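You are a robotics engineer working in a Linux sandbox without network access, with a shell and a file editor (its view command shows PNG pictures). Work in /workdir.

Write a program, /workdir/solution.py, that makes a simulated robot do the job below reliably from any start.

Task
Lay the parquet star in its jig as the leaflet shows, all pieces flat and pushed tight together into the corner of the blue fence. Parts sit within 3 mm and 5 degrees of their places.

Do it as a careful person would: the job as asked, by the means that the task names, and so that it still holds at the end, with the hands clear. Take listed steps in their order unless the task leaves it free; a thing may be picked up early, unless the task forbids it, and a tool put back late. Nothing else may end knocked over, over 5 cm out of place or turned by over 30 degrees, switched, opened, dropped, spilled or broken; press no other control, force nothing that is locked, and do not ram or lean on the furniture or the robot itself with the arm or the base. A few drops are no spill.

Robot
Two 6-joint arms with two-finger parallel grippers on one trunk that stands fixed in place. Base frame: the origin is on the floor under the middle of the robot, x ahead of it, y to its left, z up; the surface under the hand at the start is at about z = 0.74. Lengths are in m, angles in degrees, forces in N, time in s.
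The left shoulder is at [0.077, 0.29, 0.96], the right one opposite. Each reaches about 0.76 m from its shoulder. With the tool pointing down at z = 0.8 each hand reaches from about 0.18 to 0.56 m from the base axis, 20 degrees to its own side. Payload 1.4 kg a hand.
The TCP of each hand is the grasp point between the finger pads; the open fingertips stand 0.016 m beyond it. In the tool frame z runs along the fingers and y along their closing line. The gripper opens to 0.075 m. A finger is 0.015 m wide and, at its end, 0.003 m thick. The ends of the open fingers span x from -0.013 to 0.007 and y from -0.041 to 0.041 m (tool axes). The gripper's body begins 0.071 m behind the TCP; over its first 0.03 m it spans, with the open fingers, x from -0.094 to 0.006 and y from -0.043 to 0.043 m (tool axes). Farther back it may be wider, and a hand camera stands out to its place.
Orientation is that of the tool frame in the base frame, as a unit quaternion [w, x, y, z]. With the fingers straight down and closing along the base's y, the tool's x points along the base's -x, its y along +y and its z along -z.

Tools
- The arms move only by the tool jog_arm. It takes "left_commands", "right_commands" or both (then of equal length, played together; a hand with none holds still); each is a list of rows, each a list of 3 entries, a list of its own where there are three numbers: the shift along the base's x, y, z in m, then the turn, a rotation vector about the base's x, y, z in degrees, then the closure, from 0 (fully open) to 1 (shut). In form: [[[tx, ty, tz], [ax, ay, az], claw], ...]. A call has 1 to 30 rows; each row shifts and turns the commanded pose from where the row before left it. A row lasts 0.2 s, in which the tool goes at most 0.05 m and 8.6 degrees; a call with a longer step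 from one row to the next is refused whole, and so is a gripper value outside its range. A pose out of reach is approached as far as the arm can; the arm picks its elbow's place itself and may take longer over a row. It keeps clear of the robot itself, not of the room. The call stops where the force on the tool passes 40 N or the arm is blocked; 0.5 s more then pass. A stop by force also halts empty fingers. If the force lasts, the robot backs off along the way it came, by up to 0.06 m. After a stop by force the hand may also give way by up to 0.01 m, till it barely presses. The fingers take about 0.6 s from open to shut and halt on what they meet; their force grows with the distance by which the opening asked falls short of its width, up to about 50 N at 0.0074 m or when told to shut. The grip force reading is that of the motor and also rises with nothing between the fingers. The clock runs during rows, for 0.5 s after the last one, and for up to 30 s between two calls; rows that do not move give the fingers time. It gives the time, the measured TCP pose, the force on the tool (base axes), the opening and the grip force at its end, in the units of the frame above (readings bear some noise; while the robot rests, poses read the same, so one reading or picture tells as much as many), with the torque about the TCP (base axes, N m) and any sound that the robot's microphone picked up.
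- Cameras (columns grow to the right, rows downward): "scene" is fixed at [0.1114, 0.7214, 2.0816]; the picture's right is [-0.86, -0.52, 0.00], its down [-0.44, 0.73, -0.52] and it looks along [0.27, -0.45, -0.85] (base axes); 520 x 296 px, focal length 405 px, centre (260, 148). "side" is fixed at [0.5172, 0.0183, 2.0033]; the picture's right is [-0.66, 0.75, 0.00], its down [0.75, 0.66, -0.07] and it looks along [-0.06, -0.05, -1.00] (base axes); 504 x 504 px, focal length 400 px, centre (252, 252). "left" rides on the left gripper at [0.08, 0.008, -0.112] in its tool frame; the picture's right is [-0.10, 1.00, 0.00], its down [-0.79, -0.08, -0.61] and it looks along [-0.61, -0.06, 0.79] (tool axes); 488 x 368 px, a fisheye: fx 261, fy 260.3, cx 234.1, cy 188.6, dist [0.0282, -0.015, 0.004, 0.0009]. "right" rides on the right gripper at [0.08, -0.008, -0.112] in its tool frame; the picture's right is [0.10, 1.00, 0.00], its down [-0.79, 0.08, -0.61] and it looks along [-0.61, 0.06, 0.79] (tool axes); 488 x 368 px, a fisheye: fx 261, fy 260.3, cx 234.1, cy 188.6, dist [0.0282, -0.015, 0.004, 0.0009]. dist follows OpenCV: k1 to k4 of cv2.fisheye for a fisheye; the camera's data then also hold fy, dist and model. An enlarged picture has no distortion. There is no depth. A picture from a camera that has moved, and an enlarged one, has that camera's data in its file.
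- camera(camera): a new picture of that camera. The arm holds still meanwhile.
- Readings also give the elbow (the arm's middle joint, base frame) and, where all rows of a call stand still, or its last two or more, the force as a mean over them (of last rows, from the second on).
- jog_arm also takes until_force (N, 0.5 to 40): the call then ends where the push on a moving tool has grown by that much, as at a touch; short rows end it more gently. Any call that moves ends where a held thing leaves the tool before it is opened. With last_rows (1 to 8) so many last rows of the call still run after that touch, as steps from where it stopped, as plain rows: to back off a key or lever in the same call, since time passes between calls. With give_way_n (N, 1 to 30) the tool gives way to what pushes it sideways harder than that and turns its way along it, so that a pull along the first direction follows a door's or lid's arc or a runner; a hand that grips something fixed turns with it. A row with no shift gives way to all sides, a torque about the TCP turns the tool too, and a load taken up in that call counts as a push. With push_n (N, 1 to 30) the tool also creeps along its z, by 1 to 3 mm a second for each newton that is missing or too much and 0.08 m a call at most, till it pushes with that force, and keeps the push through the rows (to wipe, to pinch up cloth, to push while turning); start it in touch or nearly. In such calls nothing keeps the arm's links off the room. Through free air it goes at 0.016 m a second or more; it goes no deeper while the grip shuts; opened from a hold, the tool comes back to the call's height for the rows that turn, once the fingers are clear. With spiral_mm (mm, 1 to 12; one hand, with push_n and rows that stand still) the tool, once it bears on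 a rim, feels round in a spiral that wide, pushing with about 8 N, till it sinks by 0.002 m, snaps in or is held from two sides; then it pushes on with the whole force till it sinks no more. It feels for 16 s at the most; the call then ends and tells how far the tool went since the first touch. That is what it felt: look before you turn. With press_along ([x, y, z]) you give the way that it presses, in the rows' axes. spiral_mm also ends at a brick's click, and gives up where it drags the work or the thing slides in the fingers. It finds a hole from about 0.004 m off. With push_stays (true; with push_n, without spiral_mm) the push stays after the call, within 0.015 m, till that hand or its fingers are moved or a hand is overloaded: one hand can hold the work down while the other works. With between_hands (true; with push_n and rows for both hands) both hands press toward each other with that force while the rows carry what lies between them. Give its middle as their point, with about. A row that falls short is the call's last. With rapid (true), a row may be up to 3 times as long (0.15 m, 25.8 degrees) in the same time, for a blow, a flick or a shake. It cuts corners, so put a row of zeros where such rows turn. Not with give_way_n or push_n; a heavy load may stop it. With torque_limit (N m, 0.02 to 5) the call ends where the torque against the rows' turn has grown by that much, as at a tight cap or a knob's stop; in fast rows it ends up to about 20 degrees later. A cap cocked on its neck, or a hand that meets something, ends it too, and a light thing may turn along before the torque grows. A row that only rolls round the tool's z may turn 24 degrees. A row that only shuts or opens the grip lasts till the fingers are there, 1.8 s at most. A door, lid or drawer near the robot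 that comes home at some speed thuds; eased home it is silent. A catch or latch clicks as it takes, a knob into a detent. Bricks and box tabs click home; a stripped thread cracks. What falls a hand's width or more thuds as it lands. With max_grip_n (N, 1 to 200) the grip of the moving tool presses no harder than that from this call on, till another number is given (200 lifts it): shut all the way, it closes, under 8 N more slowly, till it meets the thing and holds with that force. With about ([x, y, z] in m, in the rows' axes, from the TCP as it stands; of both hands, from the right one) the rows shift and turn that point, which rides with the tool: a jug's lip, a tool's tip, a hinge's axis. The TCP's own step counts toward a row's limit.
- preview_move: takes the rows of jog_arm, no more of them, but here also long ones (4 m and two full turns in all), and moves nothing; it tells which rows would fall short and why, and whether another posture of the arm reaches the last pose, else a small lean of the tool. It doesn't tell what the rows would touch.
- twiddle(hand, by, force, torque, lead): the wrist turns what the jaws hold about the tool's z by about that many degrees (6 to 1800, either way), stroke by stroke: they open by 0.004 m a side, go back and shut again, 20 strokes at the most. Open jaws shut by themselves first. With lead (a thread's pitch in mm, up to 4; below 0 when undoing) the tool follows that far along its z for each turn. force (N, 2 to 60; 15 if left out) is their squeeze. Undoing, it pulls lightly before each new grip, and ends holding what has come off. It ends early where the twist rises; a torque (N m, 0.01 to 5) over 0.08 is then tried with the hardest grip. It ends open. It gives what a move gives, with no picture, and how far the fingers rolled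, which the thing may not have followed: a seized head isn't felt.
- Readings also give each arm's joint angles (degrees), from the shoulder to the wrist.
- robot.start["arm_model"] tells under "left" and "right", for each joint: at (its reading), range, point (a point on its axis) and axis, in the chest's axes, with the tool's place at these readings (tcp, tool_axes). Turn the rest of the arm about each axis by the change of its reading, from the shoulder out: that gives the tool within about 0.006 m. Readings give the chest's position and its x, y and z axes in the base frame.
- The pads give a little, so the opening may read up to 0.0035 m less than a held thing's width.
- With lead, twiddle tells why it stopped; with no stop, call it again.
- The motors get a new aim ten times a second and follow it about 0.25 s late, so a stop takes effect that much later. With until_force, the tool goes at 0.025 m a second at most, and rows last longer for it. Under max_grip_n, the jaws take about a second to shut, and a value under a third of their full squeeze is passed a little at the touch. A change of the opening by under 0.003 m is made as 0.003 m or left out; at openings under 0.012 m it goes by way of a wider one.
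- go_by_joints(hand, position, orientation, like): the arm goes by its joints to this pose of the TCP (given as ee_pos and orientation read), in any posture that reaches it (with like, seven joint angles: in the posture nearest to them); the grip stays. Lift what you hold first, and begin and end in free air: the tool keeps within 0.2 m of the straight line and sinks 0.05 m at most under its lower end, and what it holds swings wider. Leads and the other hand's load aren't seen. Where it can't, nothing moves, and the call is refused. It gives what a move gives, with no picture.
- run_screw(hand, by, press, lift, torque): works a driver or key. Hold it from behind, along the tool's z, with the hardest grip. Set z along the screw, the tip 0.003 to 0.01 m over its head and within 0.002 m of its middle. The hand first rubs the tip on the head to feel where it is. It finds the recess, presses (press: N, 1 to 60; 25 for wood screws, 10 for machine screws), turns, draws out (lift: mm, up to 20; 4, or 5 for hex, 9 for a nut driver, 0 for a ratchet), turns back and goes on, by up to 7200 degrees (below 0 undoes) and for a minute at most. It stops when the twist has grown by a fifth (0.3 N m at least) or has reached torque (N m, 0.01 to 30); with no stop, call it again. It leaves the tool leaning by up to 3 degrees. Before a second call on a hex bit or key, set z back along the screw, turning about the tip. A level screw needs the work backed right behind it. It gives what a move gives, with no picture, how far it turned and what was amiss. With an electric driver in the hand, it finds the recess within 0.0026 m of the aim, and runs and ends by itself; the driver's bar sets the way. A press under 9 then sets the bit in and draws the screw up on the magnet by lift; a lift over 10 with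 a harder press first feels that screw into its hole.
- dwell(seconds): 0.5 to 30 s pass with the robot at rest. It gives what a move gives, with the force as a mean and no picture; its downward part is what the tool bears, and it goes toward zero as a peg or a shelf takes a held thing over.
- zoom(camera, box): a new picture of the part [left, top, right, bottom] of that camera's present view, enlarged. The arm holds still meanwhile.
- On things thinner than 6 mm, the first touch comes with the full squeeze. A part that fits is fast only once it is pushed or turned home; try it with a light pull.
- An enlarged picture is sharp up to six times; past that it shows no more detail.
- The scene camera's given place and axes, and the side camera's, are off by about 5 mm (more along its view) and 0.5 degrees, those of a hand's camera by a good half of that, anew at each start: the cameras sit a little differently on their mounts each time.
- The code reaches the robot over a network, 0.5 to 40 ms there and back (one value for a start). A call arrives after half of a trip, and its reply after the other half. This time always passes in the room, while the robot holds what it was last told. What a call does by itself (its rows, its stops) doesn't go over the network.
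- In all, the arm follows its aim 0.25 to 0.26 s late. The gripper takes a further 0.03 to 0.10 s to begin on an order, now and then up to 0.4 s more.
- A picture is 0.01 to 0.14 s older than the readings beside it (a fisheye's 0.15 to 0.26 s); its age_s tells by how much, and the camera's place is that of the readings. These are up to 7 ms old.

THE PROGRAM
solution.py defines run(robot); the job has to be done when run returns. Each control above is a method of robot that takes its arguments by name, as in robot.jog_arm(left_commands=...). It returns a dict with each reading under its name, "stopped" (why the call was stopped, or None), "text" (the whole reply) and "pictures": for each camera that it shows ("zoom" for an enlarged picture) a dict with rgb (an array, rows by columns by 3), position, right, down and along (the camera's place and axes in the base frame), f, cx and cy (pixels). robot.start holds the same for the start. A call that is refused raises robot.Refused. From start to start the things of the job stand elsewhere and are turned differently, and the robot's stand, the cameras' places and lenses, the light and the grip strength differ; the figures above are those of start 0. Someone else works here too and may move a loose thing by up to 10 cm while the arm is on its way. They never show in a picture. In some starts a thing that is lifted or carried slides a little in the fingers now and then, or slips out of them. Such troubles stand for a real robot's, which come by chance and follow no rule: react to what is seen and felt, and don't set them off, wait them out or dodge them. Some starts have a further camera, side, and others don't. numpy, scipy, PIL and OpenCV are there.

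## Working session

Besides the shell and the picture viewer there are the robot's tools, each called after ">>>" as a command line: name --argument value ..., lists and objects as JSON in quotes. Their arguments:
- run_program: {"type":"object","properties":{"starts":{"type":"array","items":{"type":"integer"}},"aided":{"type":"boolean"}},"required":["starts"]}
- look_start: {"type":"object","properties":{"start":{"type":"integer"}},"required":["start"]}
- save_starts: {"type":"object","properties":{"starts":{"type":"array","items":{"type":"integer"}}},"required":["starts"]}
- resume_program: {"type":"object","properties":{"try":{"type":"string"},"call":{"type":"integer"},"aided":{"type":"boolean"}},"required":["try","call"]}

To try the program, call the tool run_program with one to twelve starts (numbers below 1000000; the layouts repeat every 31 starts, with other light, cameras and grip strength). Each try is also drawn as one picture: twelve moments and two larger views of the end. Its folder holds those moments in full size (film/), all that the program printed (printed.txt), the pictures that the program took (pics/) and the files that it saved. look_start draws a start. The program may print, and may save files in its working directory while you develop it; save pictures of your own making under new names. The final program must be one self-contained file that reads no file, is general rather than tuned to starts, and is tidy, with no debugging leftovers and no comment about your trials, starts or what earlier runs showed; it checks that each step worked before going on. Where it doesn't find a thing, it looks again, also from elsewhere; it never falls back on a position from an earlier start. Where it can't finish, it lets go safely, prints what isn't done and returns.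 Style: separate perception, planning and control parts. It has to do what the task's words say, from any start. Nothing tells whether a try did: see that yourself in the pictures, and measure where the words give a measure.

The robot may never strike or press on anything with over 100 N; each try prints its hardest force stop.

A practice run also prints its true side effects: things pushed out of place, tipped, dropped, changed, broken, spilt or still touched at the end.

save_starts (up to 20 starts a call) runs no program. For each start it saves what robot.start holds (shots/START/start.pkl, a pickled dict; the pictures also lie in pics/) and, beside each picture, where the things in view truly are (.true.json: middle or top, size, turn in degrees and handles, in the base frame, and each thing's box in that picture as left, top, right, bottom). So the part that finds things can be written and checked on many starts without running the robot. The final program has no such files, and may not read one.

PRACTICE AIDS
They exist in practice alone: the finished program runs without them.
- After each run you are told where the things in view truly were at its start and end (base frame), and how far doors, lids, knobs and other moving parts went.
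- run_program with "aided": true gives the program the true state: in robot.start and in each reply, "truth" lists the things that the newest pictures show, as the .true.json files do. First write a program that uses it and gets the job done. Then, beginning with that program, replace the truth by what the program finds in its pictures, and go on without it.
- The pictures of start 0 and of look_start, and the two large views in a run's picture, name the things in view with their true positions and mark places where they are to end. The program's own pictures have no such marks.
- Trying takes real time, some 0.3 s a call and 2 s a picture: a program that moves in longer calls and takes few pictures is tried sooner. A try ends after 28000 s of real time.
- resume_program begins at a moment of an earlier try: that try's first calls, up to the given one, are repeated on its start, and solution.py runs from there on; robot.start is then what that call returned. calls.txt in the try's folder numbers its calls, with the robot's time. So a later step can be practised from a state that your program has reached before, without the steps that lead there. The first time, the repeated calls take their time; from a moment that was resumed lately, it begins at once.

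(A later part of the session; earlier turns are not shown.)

```bash
cd /workdir; sed -n 312,380p src/d_world.py; cat src/c_vision.py
```

```text
            self.align(hand, view, joints, matches, (9, 7, 5, 4, 3, 2) if vague else (5, 4, 3, 2))
            verdicts = {thing: self.appraise(view, thing) for thing in things}
            weights = [share * (3 if thing is self.jig else 1) + 1e-6 for thing, (share, _) in verdicts.items()]
            quality = np.average([score for _, score in verdicts.values()], weights=weights) if things else 1
            fits.append((quality + 0.03 * (attempt == 0), self.state, self.covariance, view.camera, verdicts))
            if quality > SURE_SCORE and not vague:
                break
        self.surprised = max(fits, key=lambda fit: fit[0]) is not fits[0]
        quality, self.state, self.covariance, view.camera, verdicts = max(fits, key=lambda fit: fit[0])
        if quality > FAIR_SCORE:
            return verdicts
        self.state, self.covariance, view.camera = mean, covariance, self.camera(hand, joints, mean[self.arms[hand]])
        return {thing: self.appraise(view, thing) for thing in things}

    def balance_colours(self, hand, view):
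        """Shifts a view's colours so that the bare table is zero."""
        grid = np.stack(np.meshgrid(np.arange(0.27, 0.72, 0.008), np.arange(-0.6, 0.6, 0.008)), -1).reshape(-1, 2)
        for thing in self.things:
            grid = grid[outside(grid, placed(BOARD_OUTLINE, thing.pose) if thing is self.jig else thing.outline) > 0.02]
        local = view.local(raised(grid, TABLE))
        local = local[view.shows(local) & (length(local) < 0.55)]
        if len(local) > 250 or hand not in self.white:
            colours = view.sample(view.pixels(local))
            greyest = colours[colours[:, 1:].sum(1) <= np.percentile(colours[:, 1:].sum(1), 60)]
            white = np.median(greyest, 0)
            self.white[hand] = 0.5 * (white + self.white.get(hand, white))
        view.colours = view.colours - self.white[hand]

    def search(self, view, shape, pose, level, reach, swing):
        """The best fit of a shape within reach and swing of a pose, if there is any."""
        margin = reach + shape.radius + 8 * MM
        plan = PlanView(view, pose[:2] - margin, pose[:2] + margin, level + shape.height)
        step = min(4 * DEG, 4 * MM / shape.radius)
        yaws = pose[2] + step * np.arange(-round(swing / step), round(swing / step) + 1)
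        allowed = length(plan.grid - pose[:2]) < reach
        if reach > 40 * MM:
            allowed[::2] = allowed[:, ::2] = False
        return next(plan.best_poses(shape, allowed, yaws, lambda poses: 0.2 * (length(poses[:, :2] - pose[:2]) / reach) ** 2), None)

    def discover_jig(self, hand, view):
        pose = self.search(view, JIG, np.array([0.61, 0.1, 0]), TABLE, 0.22, 8 * DEG)
        if pose is None or appraise(view, JIG, inverse(view.camera) @ lying(refine_pose(view, JIG, pose, TABLE, []), TABLE), [])[1] < 0.3:
            return False
        self.put_by(hand, self.add(JIG), pose, 2 * UNSURE)
        return True

    def apparent_shift(self, hand, thing):
        """How a thing seems to shift for a hand's camera with each of that arm's errors."""
        index = self.arms[hand]
        cameras = self.camera(hand, self.last_joints[hand], self.state[index] + 1e-6 * np.eye(len(index) + 1, len(index)))
        seen = flat_pose(cameras[-1] @ inverse(cameras) @ thing.frame)
        return wrap(seen[:-1] - seen[-1]).T / 1e-6

    def doubt(self, hand, thing):
        """The spread of a thing's pose as a hand's camera will see it."""
        index, slope = np.r_[self.arms[hand], thing.index], np.c_[self.apparent_shift(hand, thing), np.eye(3)]
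        return np.sqrt(np.diag(slope @ self.covariance[np.ix_(index, index)] @ slope.T))

    def put_by(self, hand, thing, pose, spread):
        """Notes where a hand has seen or left a thing; the pose shares that arm's errors."""
        self.put(thing, pose, spread)
        slope = -self.apparent_shift(hand, thing)
        shared = slope @ self.covariance[self.arms[hand]]
        own = np.diag(spread**2) + shared[:, self.arms[hand]] @ slope.T
        self.covariance[thing.index], self.covariance[:, thing.index] = shared, shared.T
        self.covariance[np.ix_(thing.index, thing.index)] = own

    def nearby(self, view):
        """The things that are near enough to a view's camera, and in its picture, to be measured."""
from b_robot import *

# ======================================================================================
# Perception: pictures, finding shapes in them, fitting their edges
# ======================================================================================

FAINT_EDGE = 0.08
PLAN_PIXEL = 2 * MM
SHADE = 0.35


def hidden(points, eye, planes):
    """Which points lie behind one of the convex solids given by planes (solid, plane, 4)."""
    if not len(planes):
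        return np.zeros(len(points), bool)
    at_point = planes[..., :3] @ points.T + planes[..., 3:] + 0.3 * MM
    change = (planes[..., :3] @ eye + planes[..., 3] + 0.3 * MM)[..., None] - at_point
    crossing = -at_point / np.where(change == 0, 1e-12, change)
    enters = np.where(change < 0, crossing, 0).max(1)
    leaves = np.where(change < 0, 1, crossing).min(1)
    return (np.maximum(enters, 0) < np.minimum(leaves, 1)).any(0)


def likeness(colours, colour, shade=0.0):
    """How much colours look like a wood or paint, from 0 to 1. Light and sheen change brightness
    and saturation more than hue."""
    saturation = length(colour[1:])
    red, yellow = direction(bearing(colour[1:]))
    spreads = np.array([[0.4], [0.11 + 0.2 * saturation], [0.13 + 0.05 * saturation]])
    measure = np.float32([(1, 0, 0), (0, red, yellow), (0, -yellow, red)] / spreads)
    off = colours - colour
    off[..., 0] -= np.clip(off[..., 0], -shade, 0)
    return 1 / (1 + ((off @ measure.T) ** 2).sum(-1) ** 2 / 4)


class View:
    """A picture with its lens. `camera` is where it was taken from, as far as that is known."""

    def __init__(self, picture):
        left, _, right = np.linalg.svd(np.stack([picture["right"], picture["down"], picture["along"]], 1))
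        self.reported = self.camera = frame(picture["position"], left @ right)
        self.focal = np.array([picture["f"], picture.get("fy", picture["f"])])
        self.centre = np.array([picture["cx"], picture["cy"]]) - 0.5
        self.fisheye = picture["dist"] if picture.get("model") == "fisheye" else None
        self.size = np.array(picture["rgb"].shape[1::-1])
        red, green, blue = cv2.split(np.log(picture["rgb"].astype(np.float32) + 12))
        colours = np.dstack([(red + green + blue) / 3, 2.5 * (red - green), red + green - 2 * blue])
        self.colours = cv2.GaussianBlur(colours, (0, 0), 0.7)
        self.blockers = np.zeros((0, 6, 4))

    def pixels(self, local):
        """Pixel positions of points given in the camera's frame."""
        if self.fisheye is None:
            return local[..., :2] / np.maximum(local[..., 2:], 1e-4) * self.focal + self.centre
        off_axis = length(local[..., :2]) + 1e-12
        angle = np.arctan2(off_axis, local[..., 2])
        radius = angle * np.polyval([*self.fisheye[::-1], 1], np.minimum(angle, 1.5) ** 2)
        return local[..., :2] * (radius / off_axis)[..., None] * self.focal + self.centre

    def local(self, points):
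        return apply(inverse(self.camera), points)

    def sample(self, pixels):
        grid = pixels.astype(np.float32).reshape(len(pixels), -1, 2)
        values = cv2.remap(self.colours, grid, None, cv2.INTER_LINEAR, borderMode=cv2.BORDER_REPLICATE)
        return values.reshape(pixels.shape[:-1] + (3,))

    def shows(self, local, solids=()):
        """Which points of the camera's frame are in the picture and not behind a solid."""
        pixels = self.pixels(local)
        seen = ((pixels > 4) & (pixels < self.size - 5)).all(-1) & (local[:, 2] > 0.45 * length(local))
        seen[seen] = ~hidden(local[seen], np.zeros(3), np.concatenate([self.blockers, *solids]))
        return seen

    def nearest_edges(self, pixels, across, reach):
        """For each pixel the offset of the likeliest edge along `across`, and that edge's strength."""
        offsets = np.arange(-reach - 1.5, reach + 1.6, 0.5)
        sideways = across[:, None, None, ::-1] * (1, -1) * np.array([-1.5, 0, 1.5])[:, None]
        profile = self.sample(pixels[:, None, None] + offsets[:, None, None] * across[:, None, None] + sideways).mean(2)
        step, offsets = length(profile[:, 4:] - profile[:, :-4]), offsets[3:-3]
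        before, here, after = step[:, :-2], step[:, 1:-1], step[:, 2:]
        merit = ((here >= before) & (here > after)) * np.sqrt(here) * np.exp(-(offsets / reach) ** 2)
        best = np.arange(len(step)), merit.argmax(1)
        shift = (before - after)[best] / np.minimum((before - 2 * here + after)[best], -1e-6) / 4
        return offsets[best[1]] + np.clip(shift, -0.5, 0.5), here[best] * (merit[best] > 0)


class PlanView:
    """A rectangle of a view as seen from above at one height, in which flat tops are searched."""

    def __init__(self, view, low, high, height):
        self.origin, self.height, self.eye = np.asarray(low, float), height, view.camera[:3, 3]
        axes = [np.arange(a, b, PLAN_PIXEL) for a, b in zip(low, high)]
        self.grid = np.stack(np.meshgrid(*axes, indexing="ij"), -1)
        local = view.local(raised(self.grid, height))
        coarse = local[1::3, 1::3]
        seen = view.shows(coarse.reshape(-1, 3)).reshape(coarse.shape[:2])
        self.seen = cv2.resize(seen.astype(np.float32), local.shape[1::-1]) > 0.8
        self.colours = cv2.GaussianBlur(view.sample(view.pixels(local)), (0, 0), 0.6)
        down, right = np.gradient(self.colours, axis=(0, 1))
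        xx, xy, yy = (down * down).sum(2), (down * right).sum(2), (right * right).sum(2)
        grain = np.dstack([xx - yy, 2 * xy]) * (self.seen / (xx + yy + FAINT_EDGE**2))[..., None]
        self.grain = cv2.GaussianBlur(grain, (0, 0), 0.8).reshape(-1, 2)

    def best_poses(self, shape, allowed, yaws, handicap=None):
        """Poses apart from each other, with the origin on an allowed pixel, at which a shape's top
        fits; the best comes first. handicap(poses) is taken off their scores."""
        width = self.seen.shape[1]
        colour = np.where(self.seen, likeness(self.colours, shape.colour), 0.45).ravel()
        places = np.flatnonzero(allowed)[:, None]
        scores = []
        for yaw in yaws:
            rim, core = (np.rint(rotated(points, yaw) / PLAN_PIXEL).astype(int) @ (width, 1)
                         for points in (shape.rim, shape.core))
            wanted = direction(2 * (shape.rim_bearings + yaw)) * shape.rim_weights[:, None] / shape.rim_weights.sum()
            wanted = wanted.astype(np.float32).ravel()
            edges = self.grain.take(places + rim, 0, mode="clip").reshape(len(places), -1) @ wanted
            scores.append(edges + 0.6 * colour.take(places + core, mode="clip").mean(1))
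        scores = np.array(scores)
        poses = np.c_[self.grid.reshape(-1, 2)[places[:, 0]], np.asarray(yaws)[scores.argmax(0)]]
        scores = scores.max(0) - (handicap(poses) if handicap else 0)
        while scores.max() > 0.55:
            pose = poses[scores.argmax()]
            yield pose
            same = outside(poses[:, :2], placed(shape.outline, pose)) < 0
            scores[same & (abs(wrap(poses[:, 2] - pose[2], np.pi)) < 20 * DEG) | (length(poses[:, :2] - pose[:2]) < 8 * MM)] = 0

    def shadow(self, points):
        """Where points at any height show in the plan."""
        return self.eye[:2] + (points[..., :2] - self.eye[:2]) * (self.eye[2] - self.height) / (self.eye[2] - points[..., 2:])

    def index(self, points):
        """The numbers of the pixels at these points of the plan."""
        pixels = np.clip((points - self.origin) / PLAN_PIXEL + 0.5, 0, np.array(self.seen.shape) - 1).astype(int)
        return pixels[..., 0] * self.seen.shape[1] + pixels[..., 1]

    def silhouette(self, outline, low, high):
        """Which pixels a prism covers."""
        corners = (self.shadow(np.vstack([raised(outline, low), raised(outline, high)])) - self.origin) / PLAN_PIXEL
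        return cv2.fillConvexPoly(np.zeros(self.seen.shape, np.uint8), cv2.convexHull(np.int32(corners[:, ::-1] + 0.5)), 1) > 0

    def likely_places(self, shape, free, most=1500):
        """The free pixels whose surroundings look most like the middle of such a piece."""
        colour = likeness(self.colours, shape.colour) * (self.seen & free)
        inner = cv2.GaussianBlur(colour, (0, 0), 3)
        merit = (inner > 0.45) * (inner - 0.6 * cv2.blur(colour, (27, 27)))
        merit[::2, ::2] = merit[1::2, 1::2] = 0
        return merit > max(0.1, np.partition(merit.ravel(), -most)[-most])


@dataclass
class Edges:
    """Points on the edges of several bodies, each in the frame of the body that owns it."""
    points: np.ndarray
    tangents: np.ndarray
    weights: np.ndarray
    owners: np.ndarray

    @classmethod
    def visible(cls, view, shapes, frames, solids=()):
        """The edges that a view shows of shapes at these frames of the camera."""
        solids = [*solids, *(shape.planes @ inverse(at) for shape, at in zip(shapes, frames))]
        parts = [(s.edge_points, s.edge_tangents, s.edge_weights, np.full(len(s.edge_points), i))
                 for i, s in enumerate(shapes)]
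        edges = cls(*map(np.concatenate, zip(*parts)))
        return edges.select(view.shows(edges.moved(frames)[0], solids))

    def select(self, which):
        return Edges(self.points[which], self.tangents[which], self.weights[which], self.owners[which])

    def moved(self, frames):
        frames = np.asarray(frames)[self.owners]
        rotation = frames[:, :3, :3]
        return (np.einsum("nij,nj->ni", rotation, self.points) + frames[:, :3, 3],
                np.einsum("nij,nj->ni", rotation, self.tangents))

    def drawn(self, view, frames):
        """The points in the camera's frame, their pixels, and the edges' normals in the picture."""
        local, tangents = self.moved(frames)
        pixels = view.pixels(local)
        run = view.pixels(local + 1e-4 * tangents) - pixels
        return local, pixels, run[:, ::-1] * (1, -1) / (length(run)[:, None] + 1e-12)

    def support(self, view, frames):
        """For each point, how clearly the picture has an edge right there, from 0 to 1."""
        local, pixels, across = self.drawn(view, frames)
        offset, strength = view.nearest_edges(pixels, across, 2)
        slack = 0.9 + 0.4 * MM * view.focal[0] / length(local)
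        return strength**2 / (strength**2 + FAINT_EDGE**2) / (1 + (offset / slack) ** 4)

    def rate(self, view, frames):
        """The mean support of one body's edges at each of many frames."""
        count = len(self.points)
        copies = self.select(np.tile(np.arange(count), len(frames)))
        copies.owners = np.repeat(np.arange(len(frames)), count)
        return copies.support(view, frames).reshape(len(frames), count) @ self.weights / self.weights.sum()


def fit_edges(view, edges, model, mean, covariance, reaches, start=None, guide=None):
    """Updates a Gaussian estimate of parameters so that modelled edges meet those of the picture.

    model(parameters) gives the bodies' frames in the camera's frame, also for a stack of
    parameter vectors. Each round looks for edges within its reach in pixels. With `guide`, the edges are drawn to these frames instead.
    """
    state = (mean if start is None else start).copy()
    prior = np.linalg.inv(covariance)
    for reach in reaches:
        frames = model(state)
        local, pixels, across = edges.drawn(view, frames)
        if guide is None:
            offset, strength = view.nearest_edges(pixels, across, reach)
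        else:
            offset, strength = ((edges.drawn(view, guide)[1] - pixels) * across).sum(1), 1.0
        slope = np.stack([((view.pixels(local + 1e-6 * e) - pixels) * across).sum(1) for e in np.eye(3)], 1) / 1e-6
        moves = (model(state + 1e-6 * np.eye(len(state))) - frames) @ inverse(frames) / 1e-6
        twists = moves[:, :, [0, 1, 2, 2, 0, 1], [3, 3, 3, 1, 2, 0]].transpose(1, 2, 0)
        jacobian = np.einsum("ni,nik->nk", np.c_[slope, np.cross(local, slope)], twists[edges.owners])
        noise = np.hypot(0.4, 0.2 * MM * view.focal[0] / length(local)) * max(1, reach / 4)
        trust = edges.weights * strength**2 / (strength**2 + FAINT_EDGE**2) / noise**2
        step = np.zeros(len(state))
        for width in (6, 3, 2, 1.5, 1.5):
            weights = trust / (1 + ((offset - jacobian @ step) / (width * noise)) ** 2) ** 2
            information = prior + jacobian.T @ (jacobian * weights[:, None])
            step = np.linalg.solve(information, jacobian.T @ (weights * offset) + prior @ (mean - state))
        state += step
    return state, np.linalg.inv(information)


def refine_pose(view, shape, pose, level, solids):
    """Fits a lying shape to the picture's edges near pose."""
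    def model(state):
        return (inverse(view.camera) @ lying(state, level))[..., None, :, :]

    edges = Edges.visible(view, [shape], model(pose), solids)
    if len(edges.points) < 12:
        return pose
    return fit_edges(view, edges, model, pose, np.diag([5 * MM, 5 * MM, 6 * DEG]) ** 2, (4, 3))[0]


def slide_strip(view, pose, level, solids, reach):
    """Shifts a strip along its length to where its ends show best; gives how well they do."""
    edges = Edges.visible(view, [STRIP], [inverse(view.camera) @ lying(pose, level)], solids)
    ends = edges.select(abs(edges.tangents[:, 1]) > 0.5)
    if len(ends.points) < 4:
        return pose, 0.0
    poses = compose(pose, np.outer(np.arange(-reach, reach, 1.5 * MM), (1, 0, 0)))
    rates = ends.rate(view, inverse(view.camera) @ lying(poses, level))
    return poses[rates.argmax()], rates.max()


def fit_piece(view, shape, pose, level, solids):
    """Like refine_pose, but a strip may also lie farther along or the other way round."""
    pose = refine_pose(view, shape, pose, level, solids)
    if shape is not STRIP:
        return pose
    pose, _ = max((slide_strip(view, pose + flip * HALF_TURN, level, solids, 45 * MM) for flip in (0, 1)), key=lambda fit: fit[1])
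    return refine_pose(view, shape, pose, level, solids)


def appraise(view, shape, local, solids):
    """The share of a shape's top that is in view, and how well the picture bears it out there."""
    core = apply(local, raised(shape.core, shape.height))
    seen = view.shows(core, solids)
    edges = Edges.visible(view, [shape], [local], solids)
    if seen.sum() < 3 or len(edges.points) < 10:
        return 0.0, 0.0
    support = edges.support(view, [local])
    outline = np.average(support, weights=edges.weights)
    return seen.mean(), outline * np.sqrt(likeness(view.sample(view.pixels(core[seen])), shape.colour).mean())
```

```bash
cd /workdir; cat src/h_job.py src/g_control.py
```

```text
from g_control import *

# ======================================================================================
# The job
# ======================================================================================

# Views of the table for the left hand, mirrored for the right: x, y, z, heading, tilt.
SURVEY = [(0.45, 0.17, 0.93, -20, 10), (0.52, 0.15, 0.91, -35, 18), (0.60, 0.34, 0.93, 0, 28), (0.50, 0.36, 0.93, 0, 10),
          (0.38, 0.18, 0.93, -10, 0), (0.38, 0.45, 0.93, 5, 0), (0.26, 0.36, 0.95, 0, 0)]
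WIDER_SURVEY = [(0.26, 0.14, 0.93, -25, 0), (0.26, 0.56, 0.93, 25, 0), (0.40, 0.57, 0.91, 25, 10), (0.53, 0.52, 0.90, 20, 24),
                (0.63, 0.40, 0.88, -5, 35), (0.60, 0.20, 0.90, -20, 32), (0.50, 0.30, 0.90, -50, 15), (0.36, 0.02, 0.92, -30, 5)]
PARKED = (0.26, 0.42, 0.95, 0, 0)
# The error that a laid piece may keep, by the number of tries that did not lessen it.
ALLOWANCES = np.array([1.5, 1.8, 2.4, 2.4, 2.4, 2.4, 3, 3, 4]) * MM
STEPS_PER_SLOT = 40
SEEK_OFFSETS = 0.08 * np.array([(0, 0), (-1, 0), (0, 1), (1, 0), (0, -1)])


def sided(hand, view):
    x, y, z, heading, tilt = view
    return posture((x, y * HANDS[hand], z), heading * HANDS[hand] * DEG, tilt * DEG)


class Unfinished(Exception):
    """The job cannot be brought to its end."""


class Job:
    def __init__(self, robot):
        self.world = World(robot.start)
        self.arms = {hand: Arm(robot, self.world, hand) for hand in HANDS}
        self.arm = self.arms["right"]
        self.rng = np.random.default_rng(0)
        self.laid = {}
        self.setbacks = Counter()
        self.handled = None

    def use(self, hand):
        """Makes this the working arm, with the other out of its way."""
        if hand != self.arm.hand:
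            self.park(self.arm)
            self.arm = self.arms[hand]
        return self.arm

    def park(self, arm):
        goal = sided(arm.hand, PARKED)
        if length(goal[:3] - arm.posture[:3]) > 0.1:
            arm.travel(goal)

    # ---- looking

    def all_found(self):
        return all(self.world.count(shape) >= PIECES_PER_SHAPE for shape in PIECE_SHAPES)

    def survey(self):
        for hand in HANDS:
            arm = self.use(hand)
            for index, view in enumerate(SURVEY):
                arm.travel(sided(hand, view), MAX_OPENING)
                picture = arm.look(calibrate=index == 0)
                if self.world.jig and index < 4:
                    self.world.leaflet.watch(picture, self.world.jig)
        self.search_table(WIDER_SURVEY)
        if not self.world.jig:
            raise Unfinished("the jig was not found")
        self.world.note_area()

    def search_table(self, views):
        """Looks from more places, each time a little differently, till every piece is found."""
        for hand in sorted(HANDS, key=lambda hand: hand != self.arm.hand):
            for view in views:
                if self.all_found():
                    return
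                self.use(hand).travel(sided(hand, view + self.rng.uniform(-1, 1, 5) * (0.015, 0.03, 0.01, 12, 2)))
                self.arm.look()

    def inspect(self, hand, piece, near=None, shunned=()):
        """Looks at where a piece should be, from elsewhere if need be; tells whether it lies flat there."""
        arm, tried, top = self.use(hand), [], piece.top
        for _ in range(3):
            tried.append(viewpoint(self.world, hand, piece.top if piece.present else top,
                                   arm.posture if near is None else near, [*shunned, *tried]))
            arm.travel(tried[-1])
            view = arm.look()
            if piece.seen_at < self.world.pictures:
                self.world.loosen(piece, UNSURE / 2)
            elif not self.world.surprised:
                break
        piece.present &= piece.seen_at > self.world.pictures - len(tried)
        if piece.present and piece.score < CLEAR_SCORE:
            piece.present = self.world.find_stray(view, piece, piece.pose[:2], 40 * MM) is None
        part_overlaps(self.world)
        return piece.present

    def look_at(self, hand, corners, near=None, distance=0.19):
        arm = self.use(hand)
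        arm.travel(viewpoint(self.world, hand, corners, arm.posture if near is None else near, distance=distance))
        return arm.look()

    def seek(self, piece):
        """Looks all round where a piece was last, and rakes it if it has not come to lie flat."""
        top = piece.top
        for offset in SEEK_OFFSETS + self.rng.normal(0, 0.02 * piece.searches, SEEK_OFFSETS.shape):
            corners = top + (*offset, 0)
            spot = corners.mean(0)[:2]
            view = self.look_at(min(HANDS, key=lambda hand: length(spot - shoulder(hand)[:2]) - 0.08 * (hand == self.arm.hand)),
                                corners, distance=0.26)
            at = self.world.find_stray(view, piece, piece.pose[:2] if piece.present else spot, 0.04 if piece.present else 0.12)
            if at is not None and self.rake(piece, at) or not self.world.is_missing(piece):
                return
        piece.searches += 1

    def just_seen(self, hand, piece):
        """Whether this hand's last picture, taken close by, showed the piece."""
        return (hand == self.arm.hand and piece.seen_at == self.world.pictures
                and length(self.arm.posture[:2] - piece.pose[:2]) < 0.12)

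    def checked(self, planner):
        """A plan that is made, or made anew, after a close look with the hand that is to act."""
        plan = planner(tuple(HANDS), None)
        if plan is None or self.just_seen(plan.hand, plan.piece):
            return plan, plan is None
        if not self.inspect(plan.hand, plan.piece, plan.posture):
            return None, False
        return planner((plan.hand,), plan.piece), False

    # ---- acting

    def carry(self, plan):
        """Carries a piece and tells whether it was put down where planned."""
        arm, piece, self.handled = self.use(plan.hand), plan.piece, plan.piece
        if not arm.pick(plan):
            self.world.loosen(piece, UNSURE / 2)
            self.inspect(plan.hand, piece)
            return False
        done = arm.put_down(plan.goal)
        if done:
            arm.let_go(UNSURE / 4)
        else:
            arm.put_back()
        return self.inspect(plan.hand, piece) and done

    def push(self, plan):
        arm, self.handled = self.use(plan.hand), plan.piece
        pushed = arm.drag(plan) if plan.drag else arm.push(plan)
        for piece, pose in plan.outcome.items():
            way = misfit(piece.shape, pose, piece.pose)
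            if pushed:
                self.world.state[piece.index] = pose
            slack = (1.5 * MM if piece is plan.piece else 0.3 * MM) + 0.25 * way
            self.world.loosen(piece, slack * np.array([1, 1, 1.5 / piece.shape.radius]))
        self.inspect(plan.hand, plan.piece)

    def rake(self, piece, at):
        """Rakes a piece that seems to rest at this frame, if a second look bears that out."""
        plan = plan_rake(self.world, piece, at)
        if plan is None:
            return False
        view = self.look_at(plan.hand, apply(at, raised(piece.shape.outline, THICKNESS)), plan.posture)
        at = self.world.find_stray(view, piece, piece.pose[:2] if piece.present else at[:2, 3], 30 * MM)
        plan = None if at is None else plan_rake(self.world, piece, at, [plan.hand])
        if plan is None:
            return False
        self.arm.rake(plan)
        self.world.put(piece, np.r_[at[:2, 3] + 0.8 * plan.stroke, flat_pose(at)[2]])
        piece.present, self.handled = False, piece
        return True

    # ---- the pattern

    def target(self, slot):
        """A slot's pose in the jig's frame for now."""
        if slot.leeway:
            later = SLOTS[SLOTS.index(slot) + 2]
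            if later not in self.laid or self.error(later) > 3 * MM:
                return slot.pose - (slot.leeway, 0, 0)
        return slot.pose

    def error(self, slot):
        return misfit(slot.shape, relative(self.world.jig.pose, self.laid[slot].pose), self.target(slot))

    def tolerance(self, slot):
        return 1.0 if self.target(slot) is slot.pose else 3.0

    def loose_pieces(self):
        return [piece for piece in self.world.pieces if piece.present and piece not in self.laid.values()]

    def fetch(self, pieces):
        """Pushes one of these pieces toward where it can be gripped."""
        def lack(piece):
            others = [other.outline for other in self.world.pieces if other.present and other is not piece]
            return grip_lack(piece.shape, piece.pose, np.array(others), 0) + 10 * MM * self.setbacks[piece]

        piece = min(pieces, key=lack)
        self.setbacks[piece] += 1
        margin = min(10 + 4 * self.setbacks[piece], 30) * MM
        plan, _ = self.checked(lambda hands, _: plan_fetch(self.world, piece, margin, self.rng, hands) if piece.present else None)
        if plan:
            self.push(plan)

    def move(self, pieces, target):
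        """Takes one step toward having one of these pieces at target, or off the board with none.

        Gives the piece once it has been put down there.
        """
        def planner(hands, chosen):
            plans = [plan_carry(self.world, piece, target, self.rng, hands, 2.5 * MM if self.setbacks[piece] < 5 else MM)
                     for piece in ([chosen] if chosen else pieces)]
            return min(filter(None, plans), key=lambda plan: plan.cost + self.setbacks[plan.piece] / 2, default=None)

        plan, hopeless = self.checked(planner)
        if hopeless:
            self.fetch(pieces)
        elif plan and self.carry(plan):
            return plan.piece if plan.final else None
        elif plan:
            self.setbacks[plan.piece] += 1
        return None

    def search_everywhere(self, slot):
        """Searches the whole table for a piece that this slot lacks, and again where it was lost."""
        self.setbacks[slot.shape] += 1
        if self.setbacks[slot.shape] > 5:
            raise Unfinished(f"a {slot.shape.name} is nowhere to be seen")
        self.search_table(SURVEY + WIDER_SURVEY)
        for piece in self.world.pieces:
            if piece.shape is slot.shape and self.world.is_missing(piece):
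                self.seek(piece)

    def fill(self, slot):
        """Takes one step toward having a piece at this slot."""
        loose = self.loose_pieces()
        kin = [piece for piece in loose if piece.shape is slot.shape]
        place = compose(self.world.jig.pose, slot.pose)
        in_the_way = [piece for piece in loose if piece.level == BOARD
                      and gap(piece.outline, placed(slot.shape.outline, place)) < 45 * MM]
        nearly_there = [piece for piece in in_the_way if piece in kin and misfit(slot.shape, piece.pose, place) < 25 * MM]
        if not kin:
            self.search_everywhere(slot)
        elif nearly_there:
            self.laid[slot] = nearly_there[0]
        elif any(piece not in kin for piece in in_the_way) or len(in_the_way) > 1:
            self.move(in_the_way, None)
        elif piece := self.move(in_the_way or kin, self.target(slot)):
            self.laid[slot] = piece

    def lay_anew(self, slot):
        """Tries to lift a piece that pushing does not seat, and to put it down again."""
        piece = self.laid.pop(slot)
        for _ in range(3):
            if piece.present and self.move([piece], self.target(slot)):
                self.laid[slot] = piece
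                return

    def excess(self, slot):
        """A laid piece's error as a share of what it may keep."""
        return self.error(slot) / self.tolerance(slot) / ALLOWANCES[min(self.setbacks[slot], len(ALLOWANCES) - 1)]

    def tighten(self):
        """Takes one step toward having the laid pieces in their places; tells whether any was left."""
        def planner(hands, _):
            targets = {piece: (compose(self.world.jig.pose, self.target(slot)), 0.6 * MM * self.tolerance(slot) ** 1.5)
                       for slot, piece in self.laid.items() if piece.present}
            return plan_seating(self.world, targets, self.rng, hands)

        worst = max(self.laid, key=self.excess)
        if self.excess(worst) < 1:
            return False
        errors = {slot: self.error(slot) for slot in self.laid}
        plan, hopeless = self.checked(planner)
        if plan:
            self.push(plan)
        elif hopeless:
            self.world.loosen(self.laid[worst], UNSURE / 8)
            self.inspect(self.arm.hand, self.laid[worst], shunned=[self.arm.posture])
        if max(error - self.error(slot) for slot, error in errors.items() if error > errors[worst] / 2) < 0.6 * MM + errors[worst] / 10:
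            self.setbacks[worst] += 1
            if self.setbacks[worst] % 4 == 0 and self.excess(worst) > 1:
                self.lay_anew(worst)
        return True

    def account_for_all(self):
        """Takes one step toward knowing where every piece lies; tells whether any was left.

        The piece that was handled last comes first, since it may hide others.
        """
        missing = [piece for piece in self.world.pieces if not piece.present and (
            piece in self.laid.values() or self.world.is_missing(piece) and not piece.searches)]
        if not missing:
            return False
        piece = self.handled if self.handled in missing else missing[0]
        if piece in self.laid.values():
            piece.present = piece is not self.handled
            if not (piece.present and self.inspect(self.arm.hand, piece)):
                self.laid = {slot: other for slot, other in self.laid.items() if other is not piece}
        else:
            self.seek(piece)
        return True

    def complete(self, slots):
        """Works till these slots are filled and tight."""
        for _ in range(STEPS_PER_SLOT):
            if self.account_for_all():
                continue
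            self.laid = {slot: piece for slot, piece in self.laid.items() if piece.level == BOARD}
            empty = [slot for slot in slots if slot not in self.laid]
            if empty:
                self.fill(empty[0])
            elif not self.tighten():
                return
        raise Unfinished(f"piece {len(slots)} of {len(SLOTS)} ({slots[-1].shape.name}) could not be laid")

    def review(self):
        """Looks over the whole star anew, from several sides."""
        for piece in self.laid.values():
            self.world.loosen(piece, UNSURE / 10)
        for slot in SLOTS:
            self.setbacks[slot] = 0
            if slot.shape is SQUARE:
                piece = self.laid[slot]
                self.inspect("left" if slot.pose[1] > -PANEL / 2 else "right", piece)

    def do(self):
        self.survey()
        for count in range(1, len(SLOTS) + 1):
            self.complete(SLOTS[:count])
        self.review()
        self.complete(SLOTS)

    def undone(self):
        """The pieces that are not in their places, by their numbers in the order of laying."""
        return [f"{number} ({slot.shape.name})" for number, slot in enumerate(SLOTS, 1)
                if slot not in self.laid or self.error(slot) > 3 * MM]

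    def withdraw(self):
        """Puts back what is still held and takes the hands out of the way."""
        self.arm.recover()
        if self.arm.load:
            self.arm.put_back()
        self.park(self.arm)


def run(robot):
    job = Job(robot)
    try:
        job.do()
    except Exception as trouble:
        print(f"Stopped: {trouble}.")
    undone = job.undone()
    print(f"Not in place: pieces {', '.join(undone)}." if undone else "The parquet star is laid.")
    try:
        job.withdraw()
    except robot.Refused as refusal:
        print(f"The hand could not be taken away: {refusal}")
from f_plan import *

# ======================================================================================
# Control: moving an arm, gripping, putting down and pushing
# ======================================================================================

ROWS_PER_CALL = 30
BLOCKED = 6 * MM


class Arm:
    """Moves one arm so that its tool truly follows postures, as far as the world knows its errors."""

    def __init__(self, robot, world, hand):
        self.robot, self.world, self.hand = robot, world, hand
        self.take(robot.start)
        self.aim, self.asked, self.load = self.reading, self.opening, None
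        self.posture, self.aim_known = self.present_posture(), True

    def take(self, reply):
        self.reading, self.opening = read_tool(reply, self.hand), reply[self.hand + "_gripper_width"]

    @property
    def tool(self):
        return self.world.tool(self.hand, self.reading)

    @property
    def lag(self):
        """How far the fingertips are from where they were sent."""
        return fingertips(self.tool) - self.posture[:3]

    def present_posture(self):
        return upright_posture(self.tool)

    def play(self, postures, rest=1):
        """Sends the tool through postures, a row each, and tells whether it got to the end."""
        closure, rows = float(np.clip(1 - self.asked / MAX_OPENING, 0, 1)), []
        if len(postures):
            self.posture = postures[-1]
            for aim in forward(self.hand, within_limits(self.world.joints_for(self.hand, tool_frame(postures)))):
                shift, spin = aim[:3, 3] - self.aim[:3, 3], rotation_vector(aim[:3, :3] @ self.aim[:3, :3].T) / DEG
                parts = 1 + int(max(length(shift) / 0.049, length(spin) / 8.5))
                rows += [[(shift / parts).tolist(), (spin / parts).tolist(), closure]] * parts
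                self.aim = aim
        rows += [[[0, 0, 0], [0, 0, 0], closure]] * rest
        for first in range(0, len(rows), ROWS_PER_CALL):
            reply = self.robot.jog_arm(**{self.hand + "_commands": rows[first:first + ROWS_PER_CALL]})
            self.take(reply)
            if reply["stopped"]:
                self.recover()
                return False
        return True

    def recover(self):
        """After a stop the robot aims at where the tool has come to rest."""
        self.take(self.robot.dwell(seconds=1))
        self.aim, self.posture, self.aim_known = self.reading, self.present_posture(), False

    def straight(self, goal, stride=9 * MM, rest=1):
        return self.play(line(self.posture, goal, stride), rest)

    def travel(self, goal, opening=None):
        """Rises clear of the pieces and goes to a posture in free air."""
        top = cruising(self.posture, self.load)
        rise = line(self.posture, top, 12 * MM) if top[2] > self.posture[2] + MM else np.zeros((0, 6))
        if opening is not None and abs(opening - self.asked) > MM:
            if len(rise) and not self.play(rise, 0):
                return False
            rise, self.asked = rise[:0], opening
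        if not self.play(np.vstack([rise, route(self.world, self.hand, top, goal, self.load)]), 2):
            return False
        astray = length(self.reading[:3, 3] - self.aim[:3, 3])
        if astray > (9 * MM if self.aim_known else 3 * MM):
            self.aim = self.reading
            self.straight(self.posture, rest=2)
        self.aim_known = True
        return True

    def lower(self, goal):
        """Comes down to a posture and tells whether nothing was in the way."""
        free = self.straight(goal) and self.lag[2] < BLOCKED
        if not free:
            self.world.mishaps.append(goal)
        return free

    def set_opening(self, opening):
        self.asked = opening
        self.play([])

    def look(self, calibrate=False):
        view = View(self.robot.camera(camera=self.hand)["pictures"][self.hand])
        if calibrate:
            self.world.calibrate_mount(self.hand, view, self.opening)
        self.world.observe(self.hand, view, self.reading, self.opening, self.load)
        return view

    def holds(self, shape):
        return -5 * MM < self.opening - GRIP_WIDTH[shape] < 2.5 * MM

    def pick(self, plan):
        """Grips a piece; if that fails, the fingers are open again."""
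        if not (self.travel(cruising(plan.posture), plan.opening) and self.lower(plan.posture)):
            return False
        planned = tool_frame(plan.posture)
        slip = (inverse(self.tool) @ planned)[:3, 3] * (1, 0, 1)
        self.set_opening(0)
        if not self.holds(plan.piece.shape):
            self.world.mishaps.append(plan.posture)
            self.set_opening(plan.opening)
            return False
        self.load = Load(plan.piece, frame(slip) @ inverse(planned) @ plan.piece.frame, plan.posture)
        plan.piece.present, plan.piece.in_hand = False, True
        return True

    def put_down(self, goal):
        """Lowers the load to a pose in the jig's frame, and tells whether it got there."""
        def there():
            pose = compose(self.world.jig.pose, goal)
            return holding(self.load, pose, self.world.level_at(pose[:2]))

        for _ in range(2):
            if not (self.travel(cruising(there(), self.load)) and self.holds(self.load.piece.shape)):
                return False
            self.look()
            if length(there()[:2] - self.posture[:2]) > 1.5 * MM:
                self.straight(cruising(there(), self.load))
            if self.lower(shifted(there(), (0, 0, -MM))):
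                return True
        return False

    def put_back(self):
        """Returns the load, if it is still there, to where it was taken."""
        if self.holds(self.load.piece.shape):
            self.travel(cruising(self.load.origin, self.load))
            self.lower(self.load.origin)
        self.let_go(2 * UNSURE)

    def let_go(self, spread):
        """Opens the fingers a little and notes that the load lies under them."""
        load, self.load = self.load, None
        self.world.put_by(self.hand, load.piece, flat_pose(self.tool @ load.grasp), spread)
        load.piece.sightings = 2
        self.set_opening(GRIP_WIDTH[load.piece.shape] + 2 * RELEASE)

    def push(self, plan):
        """Makes a push and draws back from the piece; tells whether the fingers got down to it."""
        if not (self.travel(cruising(plan.posture), plan.opening) and self.lower(plan.posture)):
            return False
        way = plan.stroke / max(length(plan.stroke), MM)
        if self.straight(shifted(plan.posture, plan.stroke), 6 * MM):
            back = min(4 * MM - min(self.lag[:2] @ way, 0), length(plan.stroke))
            self.straight(shifted(self.posture, -back * way), rest=0)
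        return True

    def drag(self, plan):
        """Draws a piece along by its top; the arm's give sets the force."""
        planned_at = plan.piece.pose
        if not self.travel(cruising(plan.posture), plan.opening):
            return False
        self.look()
        touch = shifted(plan.posture, (plan.piece.pose - planned_at)[:2])
        self.world.mishaps.append(plan.posture)
        depth = np.interp(length(touch[:2] - shoulder(self.hand)[:2]), (0.4, 0.7), (5 * MM, 15 * MM))
        if not (self.straight(cruising(touch)) and self.straight(shifted(touch, (0, 0, -depth)))):
            return False
        return self.straight(shifted(self.posture, plan.stroke), 6 * MM)

    def rake(self, plan):
        """Like a push, but the fingers come from higher up and go back there."""
        rise = (0, 0, CRUISE - TABLE)
        come_down = self.straight if plan.drag else self.lower
        if self.travel(shifted(plan.posture, rise), plan.opening) and come_down(plan.posture):
            self.straight(shifted(plan.posture, plan.stroke), 6 * MM)
            self.world.mishaps.append(plan.posture)
        self.straight(shifted(self.posture, rise))
```

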